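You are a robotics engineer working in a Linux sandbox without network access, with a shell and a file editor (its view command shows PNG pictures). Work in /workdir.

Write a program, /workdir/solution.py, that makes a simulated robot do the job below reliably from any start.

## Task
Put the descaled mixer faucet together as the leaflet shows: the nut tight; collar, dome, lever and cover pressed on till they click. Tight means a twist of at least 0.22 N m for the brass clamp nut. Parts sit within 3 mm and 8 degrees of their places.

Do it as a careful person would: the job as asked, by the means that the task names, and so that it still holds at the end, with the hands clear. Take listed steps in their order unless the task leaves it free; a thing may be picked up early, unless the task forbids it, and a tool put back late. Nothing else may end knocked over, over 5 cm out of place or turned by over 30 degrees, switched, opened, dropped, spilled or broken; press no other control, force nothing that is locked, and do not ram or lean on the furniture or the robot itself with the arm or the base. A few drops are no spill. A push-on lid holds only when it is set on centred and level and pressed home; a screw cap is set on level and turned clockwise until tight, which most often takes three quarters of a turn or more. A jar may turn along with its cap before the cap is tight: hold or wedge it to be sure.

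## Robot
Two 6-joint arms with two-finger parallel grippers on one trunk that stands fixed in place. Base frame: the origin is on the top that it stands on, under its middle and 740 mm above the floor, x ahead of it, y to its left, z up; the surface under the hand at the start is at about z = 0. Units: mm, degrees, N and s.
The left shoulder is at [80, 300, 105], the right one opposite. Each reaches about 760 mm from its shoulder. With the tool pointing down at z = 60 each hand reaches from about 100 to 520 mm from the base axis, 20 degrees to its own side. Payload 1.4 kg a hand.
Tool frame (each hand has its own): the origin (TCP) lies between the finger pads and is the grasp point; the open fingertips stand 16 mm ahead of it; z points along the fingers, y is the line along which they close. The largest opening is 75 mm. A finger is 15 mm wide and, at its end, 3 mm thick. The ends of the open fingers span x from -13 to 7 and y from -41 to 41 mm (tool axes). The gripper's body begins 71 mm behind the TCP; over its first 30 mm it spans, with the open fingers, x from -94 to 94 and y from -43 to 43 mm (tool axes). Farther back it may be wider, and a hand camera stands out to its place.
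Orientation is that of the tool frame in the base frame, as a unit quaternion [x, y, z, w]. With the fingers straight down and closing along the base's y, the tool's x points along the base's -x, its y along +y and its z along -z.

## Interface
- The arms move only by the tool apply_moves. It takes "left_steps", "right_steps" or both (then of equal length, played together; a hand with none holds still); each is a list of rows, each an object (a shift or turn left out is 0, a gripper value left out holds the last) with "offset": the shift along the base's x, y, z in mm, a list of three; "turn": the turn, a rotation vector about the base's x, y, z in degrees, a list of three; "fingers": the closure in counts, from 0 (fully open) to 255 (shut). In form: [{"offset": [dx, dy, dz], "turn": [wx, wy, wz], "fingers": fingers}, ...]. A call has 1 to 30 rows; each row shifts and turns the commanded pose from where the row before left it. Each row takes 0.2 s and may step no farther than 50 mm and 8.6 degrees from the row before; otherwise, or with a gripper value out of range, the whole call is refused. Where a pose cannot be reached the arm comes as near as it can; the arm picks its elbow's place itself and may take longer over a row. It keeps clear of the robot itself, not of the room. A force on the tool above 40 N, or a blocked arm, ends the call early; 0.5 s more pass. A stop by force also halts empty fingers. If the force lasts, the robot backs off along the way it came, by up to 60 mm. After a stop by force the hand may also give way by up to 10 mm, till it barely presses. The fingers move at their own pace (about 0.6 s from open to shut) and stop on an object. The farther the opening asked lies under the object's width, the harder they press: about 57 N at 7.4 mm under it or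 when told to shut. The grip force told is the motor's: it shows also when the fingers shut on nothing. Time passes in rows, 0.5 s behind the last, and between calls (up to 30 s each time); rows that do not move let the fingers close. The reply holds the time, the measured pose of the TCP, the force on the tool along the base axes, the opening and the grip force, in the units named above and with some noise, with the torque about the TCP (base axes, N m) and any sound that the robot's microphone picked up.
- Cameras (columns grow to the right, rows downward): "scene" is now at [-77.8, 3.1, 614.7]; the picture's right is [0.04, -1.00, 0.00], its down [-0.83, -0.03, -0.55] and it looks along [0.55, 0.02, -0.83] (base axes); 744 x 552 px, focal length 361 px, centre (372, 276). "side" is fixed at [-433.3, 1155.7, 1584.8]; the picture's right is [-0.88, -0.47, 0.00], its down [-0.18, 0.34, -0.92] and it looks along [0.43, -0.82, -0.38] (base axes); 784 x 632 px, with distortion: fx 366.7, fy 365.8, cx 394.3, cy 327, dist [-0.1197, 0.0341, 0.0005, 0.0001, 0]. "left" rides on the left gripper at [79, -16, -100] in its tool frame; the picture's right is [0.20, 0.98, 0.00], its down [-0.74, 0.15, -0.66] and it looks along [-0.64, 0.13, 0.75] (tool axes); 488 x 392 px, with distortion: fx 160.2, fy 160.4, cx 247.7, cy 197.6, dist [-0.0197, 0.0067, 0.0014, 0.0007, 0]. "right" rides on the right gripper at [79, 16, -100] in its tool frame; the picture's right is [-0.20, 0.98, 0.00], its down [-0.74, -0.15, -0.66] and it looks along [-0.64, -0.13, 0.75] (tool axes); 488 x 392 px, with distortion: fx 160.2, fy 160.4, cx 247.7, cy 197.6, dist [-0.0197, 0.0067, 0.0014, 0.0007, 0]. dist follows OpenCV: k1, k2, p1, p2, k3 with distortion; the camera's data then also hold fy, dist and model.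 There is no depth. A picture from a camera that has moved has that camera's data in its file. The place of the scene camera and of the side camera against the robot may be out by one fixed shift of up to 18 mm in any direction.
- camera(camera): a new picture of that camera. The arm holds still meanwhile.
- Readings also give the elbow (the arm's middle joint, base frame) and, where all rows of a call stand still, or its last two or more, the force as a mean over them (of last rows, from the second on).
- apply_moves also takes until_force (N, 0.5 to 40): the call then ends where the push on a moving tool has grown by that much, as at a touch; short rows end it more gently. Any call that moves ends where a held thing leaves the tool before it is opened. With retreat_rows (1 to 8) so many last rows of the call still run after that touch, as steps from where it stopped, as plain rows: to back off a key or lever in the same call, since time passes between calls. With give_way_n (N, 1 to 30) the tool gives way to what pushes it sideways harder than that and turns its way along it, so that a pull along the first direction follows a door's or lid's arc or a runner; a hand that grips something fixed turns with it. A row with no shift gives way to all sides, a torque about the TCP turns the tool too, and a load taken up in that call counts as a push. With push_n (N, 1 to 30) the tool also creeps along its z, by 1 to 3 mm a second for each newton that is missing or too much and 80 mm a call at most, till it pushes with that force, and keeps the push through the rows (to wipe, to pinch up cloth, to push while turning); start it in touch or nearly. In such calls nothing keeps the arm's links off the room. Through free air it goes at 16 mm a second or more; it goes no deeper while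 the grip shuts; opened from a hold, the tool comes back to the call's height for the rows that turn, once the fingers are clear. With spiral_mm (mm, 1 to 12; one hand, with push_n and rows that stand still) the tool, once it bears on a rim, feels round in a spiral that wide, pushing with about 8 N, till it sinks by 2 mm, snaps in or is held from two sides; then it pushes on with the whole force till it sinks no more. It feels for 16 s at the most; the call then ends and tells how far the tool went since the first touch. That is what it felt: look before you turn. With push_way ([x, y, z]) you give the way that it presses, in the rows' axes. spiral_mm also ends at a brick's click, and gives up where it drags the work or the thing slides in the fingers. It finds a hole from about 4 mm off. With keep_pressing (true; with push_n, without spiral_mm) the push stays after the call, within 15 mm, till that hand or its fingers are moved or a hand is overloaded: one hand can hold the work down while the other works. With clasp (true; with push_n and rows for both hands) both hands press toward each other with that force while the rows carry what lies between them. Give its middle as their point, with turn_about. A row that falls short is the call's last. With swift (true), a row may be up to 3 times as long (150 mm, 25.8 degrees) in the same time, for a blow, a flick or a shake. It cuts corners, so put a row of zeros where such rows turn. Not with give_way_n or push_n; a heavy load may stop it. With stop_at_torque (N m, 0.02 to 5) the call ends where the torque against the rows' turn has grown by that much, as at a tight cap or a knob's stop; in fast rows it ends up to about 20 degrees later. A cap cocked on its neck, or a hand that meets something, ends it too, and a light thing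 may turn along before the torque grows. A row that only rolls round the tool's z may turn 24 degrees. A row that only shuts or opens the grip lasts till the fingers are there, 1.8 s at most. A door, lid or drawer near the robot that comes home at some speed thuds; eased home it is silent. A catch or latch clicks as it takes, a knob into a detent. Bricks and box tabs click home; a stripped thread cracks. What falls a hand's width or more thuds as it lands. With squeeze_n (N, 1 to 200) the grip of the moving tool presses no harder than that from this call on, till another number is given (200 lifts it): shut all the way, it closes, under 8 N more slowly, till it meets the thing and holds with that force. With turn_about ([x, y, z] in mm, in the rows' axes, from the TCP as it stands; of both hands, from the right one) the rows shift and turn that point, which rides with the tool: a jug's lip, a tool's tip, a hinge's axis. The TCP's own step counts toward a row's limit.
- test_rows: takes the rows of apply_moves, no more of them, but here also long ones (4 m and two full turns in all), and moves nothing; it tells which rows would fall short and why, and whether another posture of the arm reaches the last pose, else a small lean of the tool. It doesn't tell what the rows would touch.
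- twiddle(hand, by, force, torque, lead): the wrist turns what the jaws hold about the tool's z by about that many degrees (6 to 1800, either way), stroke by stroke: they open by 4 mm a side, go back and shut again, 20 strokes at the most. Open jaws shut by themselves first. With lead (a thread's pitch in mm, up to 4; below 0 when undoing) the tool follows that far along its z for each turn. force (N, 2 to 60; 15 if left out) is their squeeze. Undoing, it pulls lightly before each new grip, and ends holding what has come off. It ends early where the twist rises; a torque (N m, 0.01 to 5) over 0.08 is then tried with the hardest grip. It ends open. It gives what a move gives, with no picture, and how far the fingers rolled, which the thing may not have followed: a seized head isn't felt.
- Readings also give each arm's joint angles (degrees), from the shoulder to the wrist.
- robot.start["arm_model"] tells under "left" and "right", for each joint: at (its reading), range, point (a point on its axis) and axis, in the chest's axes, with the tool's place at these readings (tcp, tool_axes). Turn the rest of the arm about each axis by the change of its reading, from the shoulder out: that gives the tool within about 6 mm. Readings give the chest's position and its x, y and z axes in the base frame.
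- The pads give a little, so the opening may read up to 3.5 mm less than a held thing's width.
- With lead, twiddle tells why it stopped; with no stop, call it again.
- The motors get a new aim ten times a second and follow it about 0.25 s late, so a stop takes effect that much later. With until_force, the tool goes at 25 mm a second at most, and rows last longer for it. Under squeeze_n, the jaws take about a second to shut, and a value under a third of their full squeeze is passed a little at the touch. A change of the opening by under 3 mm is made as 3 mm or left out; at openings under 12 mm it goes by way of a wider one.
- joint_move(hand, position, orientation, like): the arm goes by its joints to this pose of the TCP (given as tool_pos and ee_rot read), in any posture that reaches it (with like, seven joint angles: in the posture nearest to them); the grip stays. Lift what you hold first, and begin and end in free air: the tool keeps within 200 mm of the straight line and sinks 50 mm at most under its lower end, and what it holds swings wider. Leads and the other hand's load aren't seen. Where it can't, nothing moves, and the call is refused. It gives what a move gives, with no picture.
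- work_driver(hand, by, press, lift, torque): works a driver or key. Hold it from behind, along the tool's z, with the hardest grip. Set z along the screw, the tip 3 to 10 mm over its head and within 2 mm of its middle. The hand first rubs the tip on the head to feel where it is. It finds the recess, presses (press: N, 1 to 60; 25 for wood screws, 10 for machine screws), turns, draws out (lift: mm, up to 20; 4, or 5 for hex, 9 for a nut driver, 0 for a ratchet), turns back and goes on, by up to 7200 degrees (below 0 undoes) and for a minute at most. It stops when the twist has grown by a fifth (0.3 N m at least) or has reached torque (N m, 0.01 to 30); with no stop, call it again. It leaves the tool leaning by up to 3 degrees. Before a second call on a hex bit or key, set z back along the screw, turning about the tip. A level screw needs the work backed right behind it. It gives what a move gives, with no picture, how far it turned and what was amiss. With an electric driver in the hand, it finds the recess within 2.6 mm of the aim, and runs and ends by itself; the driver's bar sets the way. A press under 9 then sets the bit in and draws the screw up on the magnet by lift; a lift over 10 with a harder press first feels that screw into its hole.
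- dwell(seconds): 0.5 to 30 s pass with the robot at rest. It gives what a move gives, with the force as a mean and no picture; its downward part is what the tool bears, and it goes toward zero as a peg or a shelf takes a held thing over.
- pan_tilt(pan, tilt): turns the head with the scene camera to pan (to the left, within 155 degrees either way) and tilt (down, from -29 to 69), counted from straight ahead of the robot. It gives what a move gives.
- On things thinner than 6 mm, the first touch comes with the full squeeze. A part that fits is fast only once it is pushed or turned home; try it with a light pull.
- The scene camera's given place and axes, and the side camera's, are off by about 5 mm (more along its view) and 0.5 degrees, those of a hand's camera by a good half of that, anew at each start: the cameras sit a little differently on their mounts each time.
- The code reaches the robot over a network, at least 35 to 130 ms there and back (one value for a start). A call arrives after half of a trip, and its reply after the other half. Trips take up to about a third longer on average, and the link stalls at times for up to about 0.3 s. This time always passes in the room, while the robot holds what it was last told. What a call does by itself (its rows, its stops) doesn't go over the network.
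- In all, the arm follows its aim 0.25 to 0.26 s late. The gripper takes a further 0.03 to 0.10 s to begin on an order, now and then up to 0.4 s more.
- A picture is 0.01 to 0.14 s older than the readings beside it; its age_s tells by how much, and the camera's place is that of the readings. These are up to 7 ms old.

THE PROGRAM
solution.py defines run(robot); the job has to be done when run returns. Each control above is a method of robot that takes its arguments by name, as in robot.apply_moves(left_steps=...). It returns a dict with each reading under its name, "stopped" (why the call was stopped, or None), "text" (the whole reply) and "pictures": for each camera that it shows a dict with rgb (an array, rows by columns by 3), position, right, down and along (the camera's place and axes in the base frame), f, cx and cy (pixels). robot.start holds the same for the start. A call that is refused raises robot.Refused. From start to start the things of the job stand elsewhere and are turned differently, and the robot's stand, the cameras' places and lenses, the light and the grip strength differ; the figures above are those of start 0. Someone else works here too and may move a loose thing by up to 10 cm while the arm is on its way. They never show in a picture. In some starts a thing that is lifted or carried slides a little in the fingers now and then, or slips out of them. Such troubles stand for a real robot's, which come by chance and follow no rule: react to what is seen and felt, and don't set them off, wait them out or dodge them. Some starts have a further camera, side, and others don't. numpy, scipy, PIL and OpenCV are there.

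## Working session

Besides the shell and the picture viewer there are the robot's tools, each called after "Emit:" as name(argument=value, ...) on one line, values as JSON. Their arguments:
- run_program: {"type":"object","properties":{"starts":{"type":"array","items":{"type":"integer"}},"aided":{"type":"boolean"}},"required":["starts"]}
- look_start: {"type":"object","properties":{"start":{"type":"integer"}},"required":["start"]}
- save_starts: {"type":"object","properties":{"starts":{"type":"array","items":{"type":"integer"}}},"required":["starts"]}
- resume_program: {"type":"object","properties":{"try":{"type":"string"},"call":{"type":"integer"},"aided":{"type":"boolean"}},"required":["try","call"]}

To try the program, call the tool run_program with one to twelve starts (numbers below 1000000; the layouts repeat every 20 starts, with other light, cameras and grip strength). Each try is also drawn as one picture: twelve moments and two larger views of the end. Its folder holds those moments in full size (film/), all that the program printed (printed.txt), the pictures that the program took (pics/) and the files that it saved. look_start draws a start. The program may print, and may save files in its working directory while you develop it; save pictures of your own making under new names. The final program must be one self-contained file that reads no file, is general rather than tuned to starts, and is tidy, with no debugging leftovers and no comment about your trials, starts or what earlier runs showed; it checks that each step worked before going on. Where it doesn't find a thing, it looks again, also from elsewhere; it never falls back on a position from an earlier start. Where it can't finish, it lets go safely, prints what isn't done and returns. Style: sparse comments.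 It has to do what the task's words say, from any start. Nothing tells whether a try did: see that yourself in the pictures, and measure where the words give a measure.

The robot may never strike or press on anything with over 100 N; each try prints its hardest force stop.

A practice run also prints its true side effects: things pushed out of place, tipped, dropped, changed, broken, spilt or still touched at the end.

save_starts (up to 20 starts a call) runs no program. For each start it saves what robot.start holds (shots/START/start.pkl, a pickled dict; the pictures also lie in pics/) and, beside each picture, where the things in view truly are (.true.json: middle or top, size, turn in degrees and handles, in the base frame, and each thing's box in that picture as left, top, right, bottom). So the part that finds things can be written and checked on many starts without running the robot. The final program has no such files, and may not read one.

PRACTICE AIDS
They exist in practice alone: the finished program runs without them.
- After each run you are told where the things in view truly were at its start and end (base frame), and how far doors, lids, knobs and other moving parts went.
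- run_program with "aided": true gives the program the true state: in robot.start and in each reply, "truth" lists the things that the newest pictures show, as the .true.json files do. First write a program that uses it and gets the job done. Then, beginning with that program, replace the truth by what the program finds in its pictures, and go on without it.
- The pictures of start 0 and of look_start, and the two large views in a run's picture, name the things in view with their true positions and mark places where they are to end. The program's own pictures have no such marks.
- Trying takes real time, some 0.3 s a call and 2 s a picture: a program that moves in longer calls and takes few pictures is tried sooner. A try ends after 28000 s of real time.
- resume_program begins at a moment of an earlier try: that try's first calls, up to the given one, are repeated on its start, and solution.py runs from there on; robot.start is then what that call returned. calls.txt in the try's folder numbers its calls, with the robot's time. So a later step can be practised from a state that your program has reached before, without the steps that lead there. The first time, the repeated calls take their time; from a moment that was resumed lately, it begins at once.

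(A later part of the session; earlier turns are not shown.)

```bash
cd /workdir; ls -la src dev; wc -l src/* dev/*.py; cat build.sh
```

```text
dev:
total 120
drwxr-xr-x  2 agent agent  4096 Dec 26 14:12 .
drwxr-xr-x 10 agent agent  4096 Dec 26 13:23 ..
-rw-r--r--  1 agent agent  7180 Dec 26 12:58 core.py
-rw-r--r--  1 agent agent   759 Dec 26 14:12 dbg1.py
-rw-r--r--  1 agent agent  1723 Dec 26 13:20 lab.py
-rw-r--r--  1 agent agent   280 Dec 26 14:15 main1.py
-rw-r--r--  1 agent agent  1152 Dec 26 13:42 main2.py
-rw-r--r--  1 agent agent    32 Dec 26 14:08 main3.py
-rw-r--r--  1 agent agent  5200 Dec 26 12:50 motion.py
-rw-r--r--  1 agent agent  3593 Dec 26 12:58 off.py
-rw-r--r--  1 agent agent 10773 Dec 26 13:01 poses.pkl
-rw-r--r--  1 agent agent  1118 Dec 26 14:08 replay.py
-rw-r--r--  1 agent agent   702 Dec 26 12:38 show.py
-rw-r--r--  1 agent agent  1583 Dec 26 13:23 t10.py
-rw-r--r--  1 agent agent   684 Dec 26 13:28 t11.py
-rw-r--r--  1 agent agent   839 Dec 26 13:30 t12.py
-rw-r--r--  1 agent agent  1009 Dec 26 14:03 t13.py
-rw-r--r--  1 agent agent  2418 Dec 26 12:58 t2.py
-rw-r--r--  1 agent agent  1936 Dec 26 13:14 t6.py
-rw-r--r--  1 agent agent  1722 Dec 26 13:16 t7.py
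-rw-r--r--  1 agent agent  5277 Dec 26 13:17 t8.py
-rw-r--r--  1 agent agent   428 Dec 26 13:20 t9.py
-rw-r--r--  1 agent agent   956 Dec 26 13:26 v.py
-rw-r--r--  1 agent agent  5654 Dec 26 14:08 z_dev.py

src:
total 72
drwxr-xr-x  2 agent agent  4096 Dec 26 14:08 .
drwxr-xr-x 10 agent agent  4096 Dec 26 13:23 ..
-rw-r--r--  1 agent agent  1730 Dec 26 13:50 a_geometry.py
-rw-r--r--  1 agent agent  6323 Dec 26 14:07 b_shapes.py
-rw-r--r--  1 agent agent  4716 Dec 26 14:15 c_parts.py
-rw-r--r--  1 agent agent 12080 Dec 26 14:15 d_seeing.py
-rw-r--r--  1 agent agent 11898 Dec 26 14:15 e_arm.py
-rw-r--r--  1 agent agent  8086 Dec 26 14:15 f_scene.py
-rw-r--r--  1 agent agent 10898 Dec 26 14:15 g_job.py
   77 src/a_geometry.py
  147 src/b_shapes.py
   91 src/c_parts.py
  237 src/d_seeing.py
  237 src/e_arm.py
  153 src/f_scene.py
  216 src/g_job.py
  172 dev/core.py
   10 dev/dbg1.py
   25 dev/lab.py
    4 dev/main1.py
   14 dev/main2.py
    2 dev/main3.py
  129 dev/motion.py
   65 dev/off.py
   19 dev/replay.py
   11 dev/show.py
   31 dev/t10.py
    8 dev/t11.py
   11 dev/t12.py
   13 dev/t13.py
   34 dev/t2.py
   31 dev/t6.py
   26 dev/t7.py
   61 dev/t8.py
    5 dev/t9.py
   15 dev/v.py
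   81 dev/z_dev.py
 1925 total
#!/bin/bash
cd /workdir; cat src/[a-y]_*.py dev/z_dev.py dev/${1:-main1}.py > solution.py; python -m py_compile solution.py
```

```bash
cd /workdir; cat src/a_geometry.py src/b_shapes.py src/c_parts.py
```

```text
"""Assembles the mixer faucet with two arms, guided by the hand cameras.

One Kalman filter holds the poses of all parts and the errors of both arms. Each picture
updates it by fitting the outlines of the parts. Units: mm, degrees, N.
"""
import re
from collections import namedtuple

import cv2
import numpy as np
from scipy.spatial import ConvexHull
from scipy.spatial.transform import Rotation

UP = np.array([0.0, 0.0, 1.0])


class Setback(Exception):
    """A step did not work out."""


# ---------------------------------------------------------------- geometry

def unit(v):
    return v / np.maximum(np.linalg.norm(v, axis=-1, keepdims=True), 1e-9)


def rot(degrees):
    return cv2.Rodrigues(np.radians(np.asarray(degrees, float)))[0]


def rotvec(R):
    return np.degrees(Rotation.from_matrix(R).as_rotvec())


def frame(p=(0, 0, 0), R=np.eye(3)):
    T = np.eye(4)
    T[:3, :3], T[:3, 3] = R, p
    return T


def upright(x=0, y=0, z=0, yaw=0):
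    return frame([x, y, z], rot([0, 0, yaw]))


def leaning(p, heading, lean):
    """Tool pose at p with the fingers down, leaning toward the heading."""
    return frame(p, rot([0, 0, heading]) @ rot([0, -lean, 0]) @ np.diag([-1.0, 1.0, -1.0]))


def nudge(x):
    return frame(x[:3], rot(x[3:6]))


def inverse(T):
    return frame(-T[:3, :3].T @ T[:3, 3], T[:3, :3].T)


def carry(T, points):
    return np.asarray(points, float) @ T[:3, :3].T + T[:3, 3]


def wrap(angle):
    return (angle + 180) % 360 - 180


def bearing(v):
    return np.degrees(np.arctan2(v[1], v[0]))


def tilt(T):
    return np.degrees(np.arccos(np.clip(T[2, 2], -1, 1)))


def apart(A, B):
    return np.linalg.norm(A[:3, 3] - B[:3, 3]), np.linalg.norm(rotvec(A[:3, :3] @ B[:3, :3].T))


# ---------------------------------------------------------------- shapes

# Colour weights under which a thing is brighter than what lies around it.
ANY = (0, 0, 0)
PALE = (-0.2, 0, 1.0)
DARK = (-0.5, -0.5, 0)
GREY = (-0.8, 0, 1.0)
BLUE = (-0.6, 0, 0.6)
RED = (0.7, -0.9, -0.3)
BRASS = (0.5, 0, -1.3)
BRONZE = (0.7, -0.9, -0.9)
YELLOW = (-0.9, 1.9, -1.0)
ORANGE = (1.3, -1.9, 0)


def edge_set(points, tangents, outward, look):
    return np.hstack([np.broadcast_to(a, points.shape) for a in (points, tangents, outward, look)])


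def segment(a, b, outward, look, spacing=2.5):
    a, b = np.asarray(a, float), np.asarray(b, float)
    count = max(1, round(np.linalg.norm(b - a) / spacing))
    return edge_set(a + (np.arange(count)[:, None] + 0.5) / count * (b - a), unit(b - a), outward, look)


NO_EDGES = np.zeros((0, 12))


def edges_of(shape, eye):
    """A shape is a list of pieces. Each shows edges to an eye; the solid ones also hide and hold points."""
    return np.vstack([piece.edges(eye) for piece in shape])


class Line:
    solid = False

    def __init__(self, a, b, outward, look, spacing=2.5):
        self.set = segment(a, b, outward, look, spacing)

    def edges(self, eye):
        return self.set


class Rim:
    """A level circle. A negative radius marks the edge of a hole."""
    solid = False

    def __init__(self, r, z, look, arc="all", at=(0, 0)):
        a = np.linspace(0, 2 * np.pi, int(np.clip(2.2 * abs(r), 10, 56)), endpoint=False)
        self.r, self.arc, self.radial = abs(r), arc, np.stack([np.cos(a), np.sin(a), 0 * a], 1)
        self.set = edge_set(abs(r) * self.radial + [*at, z], np.cross(UP, self.radial), np.sign(r) * self.radial, look)

    def edges(self, eye):
        near = self.radial[:, :2] @ eye[:2] > self.r
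        return self.set if self.arc == "all" else self.set[near == (self.arc == "near")]


class Tube:
    """An upright tube that may taper to r_top; with a look, its two flanks count as edges."""
    solid = True

    def __init__(self, bore, r, z0, z1, look=None, r_top=None):
        self.bore, self.r, self.z0, self.z1, self.look, self.r_top = bore, r, z0, z1, look, r_top or r

    def edges(self, eye):
        slope = (self.r_top - self.r) / (self.z1 - self.z0)
        cosine = (self.r + slope * (eye[2] - self.z0)) / max(np.linalg.norm(eye[:2]), 1e-6)
        if self.look is None or abs(cosine) >= 1:
            return NO_EDGES
        angles = np.arctan2(eye[1], eye[0]) + np.arccos(cosine) * np.array([1, -1])
        radials = np.stack([np.cos(angles), np.sin(angles), 0 * angles], 1)
        return np.vstack([segment(self.r * e + self.z0 * UP, self.r_top * e + self.z1 * UP, e, self.look) for e in radials])

    def hides(self, eye, points):
        d = points - eye
        levels = (np.array([[self.z0 + 0.3], [self.z1 - 0.3]]) - eye[2]) / (d[:, 2] + 1e-9)
        first, last = np.maximum(levels.min(0), 0), np.minimum(levels.max(0), 1)
        slope = (self.r_top - self.r) / (self.z1 - self.z0)
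        t = first + np.linspace(0, 1, 9)[:, None] * (last - first)
        nearest = np.clip(-(d[:, :2] @ eye[:2]) / ((d[:, :2] ** 2).sum(1) + 1e-9), first, np.maximum(first, last))
        along = eye + np.vstack([t, nearest])[..., None] * d
        r = np.hypot(along[..., 0], along[..., 1])
        within = (r < self.r + slope * (along[..., 2] - self.z0) - 0.3).any(0)
        return (first < last) & within & (r.max(0) > self.bore + 0.3 * np.sign(self.bore))

    def holds(self, points, margin):
        level = (points[:, 2] > self.z0 - margin) & (points[:, 2] < self.z1 + margin)
        return level & (np.hypot(points[:, 0], points[:, 1]) < max(self.r, self.r_top) + margin)


class Hull:
    """A convex solid; with a look, its silhouette above the level floor counts as edges."""
    solid = True

    def __init__(self, corners, look=None, spacing=2.5, floor=-np.inf, swell=-0.3):
        hull = ConvexHull(corners)
        self.corners, self.planes, self.swell, self.sets = hull.points, hull.equations, swell, []
        for face, others in enumerate(hull.neighbors):
            for k, other in enumerate(others):
                a, b = hull.points[np.delete(hull.simplices[face], k)]
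                normals = self.planes[[face, other], :3]
                if look is not None and face < other and normals[0] @ normals[1] < 0.9999 and max(a[2], b[2]) > floor:
                    self.sets.append((face, other, segment(a, b, unit(normals.sum(0)), look, spacing)))

    def edges(self, eye):
        seen = self.planes @ [*eye, 1] > 0
        return np.vstack([NO_EDGES] + [edges for a, b, edges in self.sets if seen[a] != seen[b]])

    def hides(self, eye, points):
        height = self.planes @ [*eye, 1] - self.swell
        rate = (points - eye) @ self.planes[:, :3].T + 1e-12
        t = -height / rate
        return np.where(rate < 0, t, 0).max(1).clip(0) < np.where(rate > 0, t, 1).min(1).clip(max=1)

    def holds(self, points, margin):
        return (points @ self.planes[:, :3].T + self.planes[:, 3] < margin).all(1)


def box(x0, x1, y0, y1, z0, z1):
    return [(x, y, z) for x in (x0, x1) for y in (y0, y1) for z in (z0, z1)]


def rounded(width, depth, radius, z0, z1):
    a = np.radians(np.arange(4)[:, None] * 90 + [0, 30, 60, 90])
    centres = np.array([[1, 1], [-1, 1], [-1, -1], [1, -1]]) * [width / 2 - radius, depth / 2 - radius]
    outline = (centres[:, None] + radius * np.stack([np.cos(a), np.sin(a)], -1)).reshape(-1, 2)
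    return [(x, y, z) for x, y in outline for z in (z0, z1)]


def pipe(start, end, r, look=None):
    """A round bar between two points (x, z)."""
    ends = np.array([[x, 0.0, z] for x, z in (start, end)])
    a = np.linspace(0, 2 * np.pi, 16, endpoint=False)[:, None]
    ring = r * (np.cos(a) * np.cross(unit(ends[1] - ends[0]), [0, 1, 0]) + np.sin(a) * [0, 1, 0])
    return Hull((ends[:, None] + ring).reshape(-1, 3), look, 4)


def lattice(x0, x1, y0, y1, z0, z1, pitch=14):
    spans = [np.linspace(a, b, int(np.ceil(abs(b - a) / pitch)) + 1) for a, b in ((x0, x1), (y0, y1), (z0, z1))]
    return np.stack(np.meshgrid(*spans), -1).reshape(-1, 3)


def annulus(bore, r, height, look):
    return [Rim(r, height, look, "far"), Rim(r, 0, look, "near"), Rim(-bore, height, look, "near"),
            Rim(-bore, 0, look, "far"), Tube(bore, r, 0, height, look)]


# ---------------------------------------------------------------- the faucet
# Each part's frame lies at the middle of its foot, with x toward its slot, rib, nozzle or handle.
# The level faces of chrome look grey on a tray; elsewhere they may mirror anything.

POST_TOP = 159.0


def body_shape(_=None):
    slot = [Line((19.9, s * 5.1, 127), (19.9, s * 5.1, 157), (0, -s, 0), (0.6, 0.4, 0)) for s in (1, -1)]
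    return slot + [Hull(box(-70, 70, -100, 100, 35, 52.2), GREY, 7, floor=40), Hull(box(-68, 68, -98, 98, 0, 35)),
                   Tube(0, 27.9, 52, 76), Rim(27.9, 75.7, ANY), Tube(0, 20.5, 76, 125, BRASS),
                   Tube(18, 20.5, 125, 158.5, BRASS), Rim(20.2, 158.7, BRASS, "far"), Rim(-18, 159, ANY)]


def glide_shape(level=ANY):
    return annulus(22.1, 26.5, 5, PALE if level == GREY else ANY)


def seal_shape(_=None):
    return annulus(22.1, 26.5, 5, DARK)


def spout_shape(level=ANY):
    return [Tube(21.5, 26.5, 0, 37.7, ANY), Rim(26.5, 37.6, level), Rim(-21.3, 37.6, level), Rim(26.5, 0, ANY, "near"),
            pipe((26, 20), (44, 20), 10, ANY), pipe((44, 20), (128, 50), 10, ANY), pipe((128, 50), (158, 60), 11),
            pipe((156, 30), (156, 62), 12)]


def collar_shape(level=ANY):
    return [Tube(21.5, 27.5, 0, 12, ANY), Rim(27.5, 12, level), Rim(-21.2, 12, level), Rim(27.5, 0, ANY, "near")]


def cartridge_shape(_=None):
    return [Tube(0, 17.3, 0, 7.7), Tube(0, 17.3, 7.7, 37, BLUE), Rim(17.3, 7.7, BLUE, "near"), Rim(17.3, 0, PALE, "near"),
            Rim(17.1, 36.9, BLUE, "far"), Tube(0, 12.3, 37, 50.2, BLUE), Rim(12.1, 50.1, BLUE, "far"),
            Hull(box(-4.2, 4.2, -4.2, 4.2, 50, 72.8), (-0.2, 0, 0.7), floor=51), Hull(box(16.8, 20.4, -4.4, 4.4, 2, 36), RED)]


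def nut_shape(_=None):
    return [Tube(13.2, 24, 0, 19.4, BRONZE), Rim(24, 0, BRONZE, "near"), Rim(23.8, 19.4, BRONZE, "far"),
            Tube(13.2, 18, 19.4, 28), Rim(-13.2, 28.1, ANY)]


def dome_shape(level=ANY):
    return [Tube(18, 27.5, 0, 21, ANY), Tube(18, 27.7, 21, 33.8, ANY, 21.2), Rim(21.2, 33.8, level, "far"),
            Rim(-18, 34, level), Rim(27.6, 21, level, "near"), Rim(27.5, 0, ANY, "near")]


def lever_shape(level=ANY):
    return [Tube(0, 19, 0, 23.2, ANY), Tube(0, 19, 23.2, 26.2, None, 16), Rim(16, 26.2, level, "far"), Rim(19, 0, ANY, "near"),
            Rim(19, 23.2, level, "near"), Tube(0, 3.8, 26.2, 32, DARK), Hull(box(17, 85, -7.9, 7.9, 17.4, 25.5), level),
            Rim(2.5, 25.6, RED, at=(25.9, -3.6)), Rim(2.5, 25.6, BLUE, at=(25.9, 3.6))]


def cover_shape(_=None):
    return [Tube(0, 10.9, 0, 9.8, DARK), Rim(10.8, 9.8, DARK, "far"), Rim(10.9, 0, DARK, "near")]


def tray_shape(look):
    return [Hull(rounded(270, 240, 18, 10.9, 11), look, 9, swell=-1)]


# shows: the least share of its outline that counts as seen; lies: height of its foot on the tray;
# width, hold, aside: where the pads take it; squeeze: how hard;
# meets, seat: height of its foot where it first meets the faucet and where it ends;
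# turn: its direction from the faucet's front, if that matters; fix: how it is made fast.
Kind = namedtuple("Kind", "name shape tray shows lies width hold aside squeeze meets seat turn fix")
STEPS = [
    Kind("white glide ring", glide_shape, "yellow", 0.6, 12, 53, 2.5, 0, 8, POST_TOP, 75.3, None, "slide"),
    Kind("black seal ring", seal_shape, "yellow", 0.6, 12, 4.8, 6, 24.3, 15, POST_TOP, 80.3, None, "drop"),
    Kind("spout", spout_shape, "orange", 0.38, 4, 53, 17, 0, 200, POST_TOP, 86, -55, "rest"),
    Kind("black seal ring", seal_shape, "yellow", 0.6, 12, 4.8, 6, 24.3, 15, POST_TOP, 125.3, None, "drop"),
    Kind("white glide ring", glide_shape, "yellow", 0.6, 12, 53, 2.5, 0, 8, POST_TOP, 130.3, None, "slide"),
    Kind("collar", collar_shape, "yellow", 0.42, 4, 55, 10, 0, 200, POST_TOP, 136, None, "click"),
    Kind("cartridge", cartridge_shape, "yellow", 0.42, 4, 24.6, 46.5, 0, 30, POST_TOP, 125, 0, "key"),
    Kind("nut", nut_shape, "yellow", 0.5, 4, 48, 11, 0, 200, POST_TOP, 147, None, "screw"),
    Kind("dome", dome_shape, "orange", 0.38, 4, 55, 11.5, 0, 200, 166, 146, None, "click"),
    Kind("lever", lever_shape, "orange", 0.38, 4, 38, 11.5, 0, 200, 198, 182, 0, "click"),
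    Kind("cover", cover_shape, "orange", 0.6, 4, 22, 9.5, 0, 200, 214, 208, None, "click"),
]

# Cross-sections of a finger in the tool frame: z, x from, x to, thickness.
FINGERTIP = [(14.5, -5.15, 5.7, 2.8), (-4, -20.9, 6.2, 5.85)]
FINGER = [(15.5, -4.5, 5.7, 2.5), (-4, -21, 6.2, 6), (-52, -60, 10, 25), (-71, -72, 12, 20)]
PAD = np.array([0.0, 0.0, 10.0])


def finger(sections, y, **options):
    return Hull([(x, y + np.sign(y) * d, z) for z, x0, x1, depth in sections for x in (x0, x1) for d in (0, depth)], **options)
```

```bash
cd /workdir; cat src/d_seeing.py src/e_arm.py
```

```text
# ---------------------------------------------------------------- seeing

OPPONENT = np.array([[0.33, 0.33, 0.33], [0.7, 0, -0.7], [-0.6, 1.2, -0.6]])
# How far beside an outline its edges are sought in each round, in pixels.
FINE = (6, 4, 2.5, 2)
COARSE = (24, 12, 6, 3, 2)
# The share of an outline that meets edges by chance.
CHANCE = 0.25


class Thing:
    """A frame that hangs on a parent frame; six filter states tell how it may be off."""

    def __init__(self, world, name, shape=(), parent=None, T=np.eye(4), spread=(0, 0)):
        self.world, self.name, self.shape, self.parent, self.T = world, name, list(shape), parent, T
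        self.states = world.enrol(self)
        self.present = True
        self.doubt(spread)

    def pose(self):
        return self.T if self.parent is None else self.parent.pose() @ self.T

    def own_twists(self):
        T = self.pose()
        turn = np.radians(T[:3, :3])
        return np.block([[T[:3, :3], np.cross(T[:3, 3], turn.T).T], [np.zeros((3, 3)), turn]])

    def twists(self):
        """How each state moves this frame: shift at the origin and turn, in the base axes."""
        twists = np.zeros((6, len(self.world.cov))) if self.parent is None else self.parent.twists()
        twists[:, self.states] = self.own_twists()
        return twists

    def correct(self, step):
        self.T = self.T @ nudge(step)

    def doubt(self, spread):
        spread = np.repeat(spread, 6 // len(spread))
        self.world.cov[self.states, self.states] += np.diag(np.square(spread))

    def put(self, parent, pose, spread):
        self.parent, self.T, self.present = parent, pose if parent is None else inverse(parent.pose()) @ pose, True
        self.world.cov[self.states], self.world.cov[:, self.states] = 0, 0
        self.doubt(spread)

    def holds(self, points, margin):
        local = carry(inverse(self.pose()), points)
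        return any(piece.solid and piece.holds(local, margin).any() for piece in self.shape)


def strength(fall, look):
    """How clearly a fall of colour across an edge suits the edge's look."""
    return np.where(look.any(-1), (fall * look).sum(-1), np.linalg.norm(fall @ OPPONENT.T, axis=-1))


def belief(g):
    g = np.maximum(g, 0) ** 2
    return g / (g + 0.08 ** 2)


class Shot:
    def __init__(self, picture, camera):
        self.camera, self.rgb, self.blurred = camera, picture["rgb"], {}
        self.f = np.array([picture["f"], picture.get("fy", picture["f"])])
        self.centre = np.array([picture["cx"], picture["cy"]]) - 0.5
        self.dist = np.array(picture.get("dist", [0] * 5), float)

    def project(self, points, camera):
        C = carry(inverse(camera), points)
        depth = np.maximum(C[..., 2], 1e-3)
        a, b = C[..., 0] / depth, C[..., 1] / depth
        k1, k2, p1, p2 = self.dist[:4]
        r2 = np.minimum(a * a + b * b, 6.0)
        radial = 1 + r2 * (k1 + k2 * r2)
        u = a * radial + 2 * p1 * a * b + p2 * (r2 + 2 * a * a)
        v = b * radial + 2 * p2 * a * b + p1 * (r2 + 2 * b * b)
        return np.stack([u, v], -1) * self.f + self.centre

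    def shows(self, uv, margin=3):
        return ((uv > margin) & (uv < np.array(self.rgb.shape[1::-1]) - 1 - margin)).all(-1)

    def sample(self, uv, scale):
        if scale not in self.blurred:
            self.blurred[scale] = cv2.GaussianBlur(self.rgb.astype(np.float32), (0, 0), 0.6 * scale)
        where = np.clip(uv, -9, 9999).astype(np.float32)
        return cv2.remap(self.blurred[scale], where, None, cv2.INTER_LINEAR, borderMode=cv2.BORDER_REPLICATE)

    def trace(self, shape, T, camera, blockers, margin=3):
        """The visible edges of a shape at T: points, pixels, outward normals in the picture, looks."""
        edges = edges_of(shape, carry(inverse(T), camera[:3, 3]))
        points = carry(T, edges[:, :3])
        keep = self.shows(self.project(points, camera), margin)
        for pieces, back in blockers:
            eye, local = carry(back, camera[:3, 3]), carry(back, points)
            for piece in pieces:
                if piece.solid and keep.any():
                    keep[keep] = ~piece.hides(eye, local[keep])
        edges, points = edges[keep], points[keep]
        uv = self.project(points, camera)
        along, outward = (self.project(points + 0.3 * edges[:, k:k + 3] @ T[:3, :3].T, camera) - uv for k in (3, 6))
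        normal = unit(along)[:, ::-1] * [1, -1]
        return points, uv, normal * np.where((outward * normal).sum(1) < 0, -1, 1)[:, None], edges[:, 9:]

    def steps(self, uv, normal, look, reach):
        """The three strongest colour steps along each normal: offsets and weights."""
        scale = max(1, reach / 6)
        s = np.arange(-reach / scale - 1.5, reach / scale + 1.6, 0.5)
        tangent = normal[:, ::-1] * [1, -1]
        line = uv[:, None] + scale * s[:, None] * normal[:, None]
        colours = sum(self.sample(line + k * scale * tangent[:, None], scale) for k in (-1.2, 0, 1.2)) / 3
        g = strength((colours[:, :-3] - colours[:, 3:]) / (colours.mean((1, 2), keepdims=True) + 25), look[:, None])
        before, at, after = g[:, :-2], g[:, 1:-1], g[:, 2:]
        peak = np.where((at > before) & (at >= after) & (at > 0), at, 0)
        offset = scale * (s[2:-3] + 0.25 + 0.25 * (before - after) / np.minimum(before - 2 * at + after, -1e-6))
        best = np.argsort(-peak, axis=1)[:, :3]
        peak = np.take_along_axis(peak, best, 1)
        return np.where(peak > 0, np.take_along_axis(offset, best, 1), 0), belief(peak)

    def scan(self, shape, T, camera, shifts, scale):
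        """The best score of a shape's outline over these shifts from T, and the pose that has it."""
        points, _, normal, look = self.trace(shape, T, camera, [(shape, inverse(T))], -60)
        if len(points) < 12:
            return 0, T
        uv = self.project(points + shifts[:, None], camera)
        inner, outer = (self.sample(uv + k * scale * normal, scale) for k in (-0.8, 0.8))
        met = belief(0.7 * strength((inner - outer) / ((inner + outer).mean(-1, keepdims=True) / 2 + 25), look))
        scores = ((met - CHANCE) * self.shows(uv)).sum(1)
        return scores.max(), frame(shifts[scores.argmax()]) @ T

    def search(self, shape, centre, span, pitch, yaws=(0,)):
        """Likely poses of a shape that stands within the span of the centre, the best first."""
        camera, tile, found = self.camera.pose(), 7 * pitch, []
        shifts, span = lattice(-tile, tile, -tile, tile, 0, 0, pitch), max(span - tile, 0)
        for place in lattice(-span, span, -span, span, 0, 0, 2 * tile) + centre:
            if self.shows(self.project(place, camera), -40):
                found += [self.scan(shape, upright(*place, yaw), camera, shifts, max(1, pitch / 3)) for yaw in yaws]
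        return [pose for score, pose in sorted(found, key=lambda entry: -entry[0]) if score > 2]

    def best_turn(self, shape, T):
        camera, shifts = self.camera.pose(), lattice(-2, 2, -2, 2, 0, 0, 2)
        turns = [self.scan(shape, T @ upright(yaw=yaw), camera, shifts, 1) for yaw in range(0, 360, 4)]
        return max(turns, key=lambda entry: entry[0])[1]


class World:
    SURPRISE = 40

    def __init__(self):
        self.things, self.cov = [], np.zeros((0, 0))

    def enrol(self, thing):
        self.things.append(thing)
        self.cov = np.pad(self.cov, (0, 6))
        return slice(len(self.cov) - 6, len(self.cov))

    def save(self):
        return self.cov.copy(), [(thing.parent, thing.T, thing.present) for thing in self.things]

    def restore(self, saved):
        self.cov = saved[0].copy()
        for thing, state in zip(self.things, saved[1]):
            thing.parent, thing.T, thing.present = state

    def blockers(self, shot):
        return [(t.shape, inverse(t.pose())) for t in self.things if t.present and t.shape and t is not shot.camera]

    def measure(self, shots, things, reach):
        """Per thing in view: how the states move its edges, and where colour steps lie beside them."""
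        for shot in shots:
            blockers, camera, sway = self.blockers(shot), shot.camera.pose(), shot.camera.twists()
            for thing in things:
                points, uv, normal, look = shot.trace(thing.shape, thing.pose(), camera, blockers)
                if len(points) >= 6:
                    pull = ((shot.project(points[:, None] + 0.1 * np.eye(3), camera) - uv[:, None]) * normal[:, None]).sum(2) / 0.1
                    rows = np.hstack([pull, np.cross(points, pull)]) @ (thing.twists() - sway)
                    yield (rows, *shot.steps(uv, normal, look, reach))

    def apply(self, step):
        for thing in self.things:
            if step[thing.states].any():
                thing.correct(step[thing.states])

    def fit(self, shots, things, reaches, start=0):
        """Updates the filter, beginning the start's step away from what it expects.

        Gives the share of the outlines that was met, their number of points, and how unlikely the change was.
        """
        n = len(self.cov)
        moved = np.zeros(n) + start
        self.apply(moved)
        for reach in reaches:
            found = list(self.measure(shots, things, reach))
            if not found:
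                return 0, 0, 0
            owner = np.concatenate([np.full(len(f[0]), k) for k, f in enumerate(found)])
            rows, offsets, weights = map(np.vstack, zip(*found))
            # One more state for each outline takes up how blur swells or shrinks it.
            rows = np.hstack([rows, np.eye(len(found))[owner]])
            prior = np.pad(self.cov, (0, len(found))) + np.diag(np.r_[np.zeros(n), np.full(len(found), 0.25 ** 2)])
            used, past, step = rows.any(0), np.pad(moved, (0, len(found))), np.zeros(len(prior))
            H, P = rows[:, used], prior[np.ix_(used, used)]
            for width in np.geomspace(0.7 * reach, max(0.45, 0.2 * reach), 6):
                share = weights * np.exp(-0.5 * ((offsets - (rows @ step)[:, None]) / width) ** 2)
                share /= (share.sum(1, keepdims=True) + 0.15) * max(width, 1.0) ** 2
                information = H.T @ (H * share.sum(1, keepdims=True))
                gain = np.linalg.inv(np.eye(len(P)) + information @ P)
                pull = gain @ (H.T @ (share * offsets).sum(1) + information @ past[used])
                step = prior[:, used] @ pull - past
            moved += step[:n]
            self.apply(step[:n])
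        cov = (prior - prior[:, used] @ gain @ information @ prior[used])[:n, :n]
        self.cov = (cov + cov.T) / 2
        met = (weights * np.exp(-0.5 * ((offsets - (rows @ step)[:, None]) / 0.7) ** 2)).max(1)
        return met.sum() / max(len(met), 24), len(met), pull @ P @ pull

    def match(self, shots, things, floor, guesses=(), reaches=FINE, mover=None, anew=None, allowed=lambda: True):
        """Fits from where the things are expected and from each guess at the mover's pose; keeps the best fit.

        With anew, its doubt, the mover may also have been moved there. Gives the share met, 0 if under the floor.
        """
        before, mover = self.save(), mover or things[0]
        best, trials = (0, 0, before), [(guess, reaches, anew) for guess in guesses if anew]
        if mover.present:
            trials += [(mover.pose(), FINE, None)] + [(guess, reaches, None) for guess in guesses if apart(guess, mover.pose())[0] < 60]
        for guess, rounds, doubt in trials:
            if doubt:
                mover.put(mover.parent, guess, doubt)
            start, shift = np.zeros(len(self.cov)), inverse(mover.pose()) @ guess
            start[mover.states] = np.r_[shift[:3, 3], rotvec(shift[:3, :3])]
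            met, points, surprise = self.fit(shots, things, rounds, start)
            evidence = points * (met - CHANCE - (self.SURPRISE if doubt else surprise) / 400)
            if met >= floor and surprise < self.SURPRISE and evidence > best[0] and allowed():
                best = (evidence, met, self.save())
            self.restore(before)
        self.restore(best[2])
        return best[1]

# ---------------------------------------------------------------- moving

JOINTS = [0, 1, 3, 4, 5, 6]
STIFFNESS = np.radians([80, 80, 80, 10, 10, 10])


class Linkage(Thing):
    """An arm's six joints; its states are the errors of their readings."""

    def __init__(self, world, model, chest):
        self.rest, self.range = np.array(model["at"])[JOINTS], np.array(model["range"])[JOINTS]
        self.points, self.axes = np.array(model["point"])[JOINTS] + chest, unit(np.array(model["axis"])[JOINTS])
        self.end = frame(np.array(model["tcp"]) + chest, Rotation.from_matrix(np.array(model["tool_axes"]).T).as_matrix())
        self.q = self.rest
        root = Thing(world, "root", spread=(2, 2, 0.7, 0.1, 0.1, 0.1))
        super().__init__(world, "joints", parent=root, T=np.zeros(6), spread=(1.5, 0.9, 0.7, 2.8, 2.5, 2))

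    def forward(self, q):
        """The tool's pose, and the tool's shift and turn for a degree of each joint."""
        T, axes, points = np.eye(4), [], []
        for axis, point, angle in zip(self.axes, self.points, q - self.rest):
            axes.append(T[:3, :3] @ axis)
            points.append(carry(T, point))
            turn = rot(axis * angle)
            T = T @ frame(point - turn @ point, turn)
        T = T @ self.end
        return T, np.vstack([np.radians(np.cross(axes, T[:3, 3] - np.array(points))).T, np.array(axes).T])

    def solve(self, T, q):
        for _ in range(30):
            at, jacobian = self.forward(q)
            miss = np.r_[T[:3, 3] - at[:3, 3], rotvec(T[:3, :3] @ at[:3, :3].T)]
            if abs(miss).max() < 0.005:
                return q
            step = np.linalg.solve(jacobian.T @ jacobian + 1e-4 * np.eye(6), jacobian.T @ miss)
            q = q + step / max(1.0, abs(step).max() / 20)
        return None

    def margin(self, q):
        return -np.inf if q is None else np.minimum(q - self.range[:, 0], self.range[:, 1] - q).min()

    def pose(self):
        return self.parent.pose() @ self.forward(self.q + self.T)[0]

    def own_twists(self):
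        T, jacobian = self.forward(self.q + self.T)
        turn = np.radians(jacobian[3:])
        return np.vstack([jacobian[:3] + np.cross(T[:3, 3], turn.T).T, turn])

    def correct(self, step):
        self.T = self.T + step


class Arm:
    WOBBLE = np.array([0.7, 0.7, 0.7, 0.22, 0.22, 0.22])

    def __init__(self, robot, world, side):
        self.robot, self.world, self.side, self.sign = robot, world, side, 1 if side == "left" else -1
        self.links = Linkage(world, robot.start["arm_model"][side], np.array(robot.start["chest position"]))
        self.tool = Thing(world, "tool", parent=self.links, spread=self.WOBBLE)
        self.palm = Thing(world, "palm", parent=self.tool, T=frame(PAD))
        self.read(robot.start)
        view = robot.start["pictures"][side]
        axes = Rotation.from_matrix(np.array([view["right"], view["down"], view["along"]]).T).as_matrix()
        self.camera = Thing(world, "camera", [Hull(box(-16, 16, -16, 16, -28, 2))], self.tool,
                            inverse(self.links.pose()) @ frame(view["position"], axes), (2.2, 0.3))
        self.command, self.way, self.seen_from, self.heard = self.links.q, np.zeros(6), self.links.pose(), 0
        # Per joint: the bias and the half width of its dead band.
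        self.play = np.c_[np.zeros(6), [0.5, 1.3, 1.15, 1.2, 0.75, 0.7]]
        self.play_cov = np.tile(np.diag([0.3, 0.05]), (6, 1, 1))

    def find_fingertips(self, shot):
        """Tells the camera's place on its mount from where it sees the open fingers."""
        whole, ys = self.tool.shape, self.opening / 2 * np.array([1, -1])
        self.tool.shape = [finger(FINGERTIP, y, look=DARK, spacing=1.2, floor=-3) for y in ys]
        met = self.world.match([shot], [self.tool], 0.6, [self.pose()], (9, 5, 3, 2))
        self.tool.shape = whole
        return met > 0

    def read(self, reply):
        self.reply = reply
        told = {name: np.array(reply[f"{self.side}_{name}"])
                for name in ("tool_pos", "ee_rot", "joint angles", "opening", "ft_force", "moment")}
        pose = frame(told["tool_pos"], Rotation.from_quat(told["ee_rot"]).as_matrix())
        q = self.links.solve(pose, told["joint angles"][JOINTS])
        self.links.q = told["joint angles"][JOINTS] if q is None else q
        self.opening, self.force, self.moment = float(told["opening"]), told["ft_force"], told["moment"]
        ys = max(self.opening, 0.1) / 2 * np.array([1, -1])
        self.tool.shape = [finger(FINGER, y, swell=1.5) for y in ys] + [Hull(box(-85, 10, -50, 50, -160, -68))]

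    def shoot(self):
        """A picture. What the joints' errors don't explain fades as the arm moves on."""
        distance, angle = apart(self.links.pose(), self.seen_from)
        kept, states = 0.97 * np.exp(-distance / 150 - angle / 40), self.tool.states
        self.tool.T = nudge(kept * np.r_[self.tool.T[:3, 3], rotvec(self.tool.T[:3, :3])])
        self.world.cov[states] *= kept
        self.world.cov[:, states] *= kept
        self.tool.doubt(self.WOBBLE * np.sqrt(1 - kept ** 2))
        self.seen_from = self.links.pose()
        return Shot(self.robot.camera(camera=self.side)["pictures"][self.side], self.camera)

    def joints_for(self, pose, near=None):
        """The readings at which the tool truly has this pose, or None."""
        near = self.links.q if near is None else near
        q = self.links.solve(inverse(self.links.parent.pose()) @ pose @ inverse(self.tool.T), near + self.links.T)
        return None if q is None else q - self.links.T

    def pose(self):
        return self.tool.pose()

    def radial(self, p):
        return bearing(np.asarray(p)[:2] - self.links.points[0, :2])

    def room(self, *poses):
        """The least distance of a joint from its stop, over these poses."""
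        margins = []
        for pose in poses:
            start = self.links.rest + [self.radial(pose[:3, 3]), 0, 0, -20, 0, 0]
            margins.append(self.links.margin(self.joints_for(pose, start)))
        return min(margins)

    def bulk(self, opening):
        """Points in the tool frame that fill the fingers, and the rest of the hand."""
        sections = np.array(FINGER)[::-1]
        fingers = []
        for z in np.linspace(15.5, -71, 9):
            x0, x1, depth = (np.interp(z, sections[:, 0], sections[:, k]) for k in (1, 2, 3))
            fingers += [lattice(x0, x1, s * opening / 2, s * (opening / 2 + depth), z, z) for s in (1, -1)]
        camera = carry(self.camera.T, lattice(-15, 15, -15, 15, -28, 2))
        stalk = np.linspace(self.camera.T[:3, 3], [-15, 0, -140], 9)
        return np.vstack(fingers), np.vstack([lattice(-88, 10, -46, 46, -101, -70), lattice(-76, -14, -31, 31, -200, -101), camera, stalk])

    def rows(self, commands):
        rows, before = [], self.links.forward(self.command)[0]
        for q in commands:
            T = self.links.forward(q)[0]
            rows.append((T[:3, 3] - before[:3, 3], rotvec(T[:3, :3] @ before[:3, :3].T)))
            before = T
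        return rows

    def would_reach(self, poses):
        path = [self.links.q]
        for pose in poses:
            path.append(self.joints_for(pose, self.links.rest + [self.radial(pose[:3, 3]), 0, 0, -20, 0, 0]))
        rows = [{"offset": list(shift), "turn": list(turn)} for shift, turn in self.rows(path[1:])]
        return "every row is in reach" in self.robot.test_rows(**{self.side + "_steps": rows})["text"]

    def send(self, rows, **options):
        """Plays the rows. Gives whether they ran to their end."""
        for first in range(0, len(rows), 30):
            self.read(self.robot.apply_moves(**{self.side + "_steps": rows[first:first + 30]}, **options))
            self.heard += len(re.findall(r"heard:.*(snap|click)", self.reply["text"]))
            if self.reply["stopped"]:
                return False
        return True

    def command_joints(self, commands, rest=3, **options):
        rows = []
        for shift, turn in self.rows(commands):
            n = int(max(np.linalg.norm(shift) / 49, np.linalg.norm(turn) / 8.5)) + 1
            rows += [{"offset": list(shift / n), "turn": list(turn / n)}] * n
        finished = self.send(rows + [{}] * rest, **options)
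        self.command = np.array(commands[-1])
        if not finished:
            self.rebase()
        return finished

    def rebase(self):
        """After a stop, the robot goes on from where the arm stands."""
        self.command, self.way = self.links.q, np.zeros(6)
        self.play[:, 0] = 0
        self.play_cov[:, 0, 0] += 1

    def follow(self, path, free=True, **options):
        """Takes the joints along the path, leading each by its dead band. Free moves teach the bands."""
        at, command, commands = self.links.q.copy(), self.command, []
        moved, travel = np.zeros(6, bool), abs(path[-1] - self.links.q).max()
        for q in path:
            moving = abs(q - at) > 0.06
            self.way, at = np.where(moving, np.sign(q - at), self.way), np.where(moving, q, at)
            command = np.where(moving, q + self.play[:, 0] + self.way * self.play[:, 1], command)
            commands.append(np.clip(command, *(self.links.range + [0.3, -0.3]).T))
            moved |= moving
        finished = self.command_joints(commands, **options)
        if finished and free:
            self.learn(at, moved, travel)
        return finished

    def learn(self, aim, moved, travel):
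        self.play_cov[:, 0, 0] += 0.003 + min(0.2, (travel / 60) ** 2)
        self.play_cov[:, 1, 1] += 0.001 + min(0.05, (travel / 150) ** 2)
        if abs(aim - self.links.q).max() > 6:
            self.rebase()
            return
        for j in np.flatnonzero(moved):
            h, cov = np.array([1, self.way[j]]), self.play_cov[j]
            gain = cov @ h / (h @ cov @ h + 0.03)
            self.play[j] = np.clip(self.play[j] + gain * (aim[j] - self.links.q[j]), [-5, 0.2], [5, 2.5])
            cov -= np.outer(gain, h @ cov)

    def line(self, poses, step):
        """Joint readings along straight lines through the poses."""
        path, start = [self.links.q], self.pose()
        for end in poses:
            distance, angle = apart(start, end)
            turn = rotvec(end[:3, :3] @ start[:3, :3].T)
            for k in np.linspace(0, 1, int(max(distance / step, angle / min(6, step / 2))) + 2)[1:]:
                between = frame(start[:3, 3] + k * (end[:3, 3] - start[:3, 3]), rot(k * turn) @ start[:3, :3])
                path.append(self.joints_for(between, path[-1]))
                if path[-1] is None:
                    raise Setback(f"the {self.side} hand can't get there")
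            start = end
        return path[1:]

    def move(self, *poses, step=28, **options):
        return self.follow(self.line(poses, step), **options)

    def settle(self, pose, within=0.6, step=8):
        for _ in range(4):
            self.move(pose, step=step)
            if np.linalg.norm((carry(self.pose(), PAD) - carry(pose, PAD)) * [1, 1, 0.5]) < within:
                break

    def push(self, point, force, torque=0.0):
        """Presses straight down at the point, and twists, by winding up the joints' springs."""
        T, jacobian = self.links.forward(self.links.q + self.links.T)
        down = -force * UP
        moment = np.cross(point - self.pose()[:3, 3], down) / 1000 + torque * UP
        wind = (np.degrees(jacobian[:3].T @ down) / 1000 + jacobian[3:].T @ moment) / STIFFNESS
        self.way = np.clip(wind / 0.5, -1, 1)
        goal = np.clip(self.links.q + self.play[:, 0] + wind + self.way * self.play[:, 1], *(self.links.range + [0.3, -0.3]).T)
        return self.command_joints(np.linspace(self.command, goal, 4)[1:], rest=2)

    def grip(self, opening, squeeze=200):
        self.send([{"fingers": float(np.clip(255 * (1 - opening / 75), 0, 255))}], squeeze_n=squeeze)
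```

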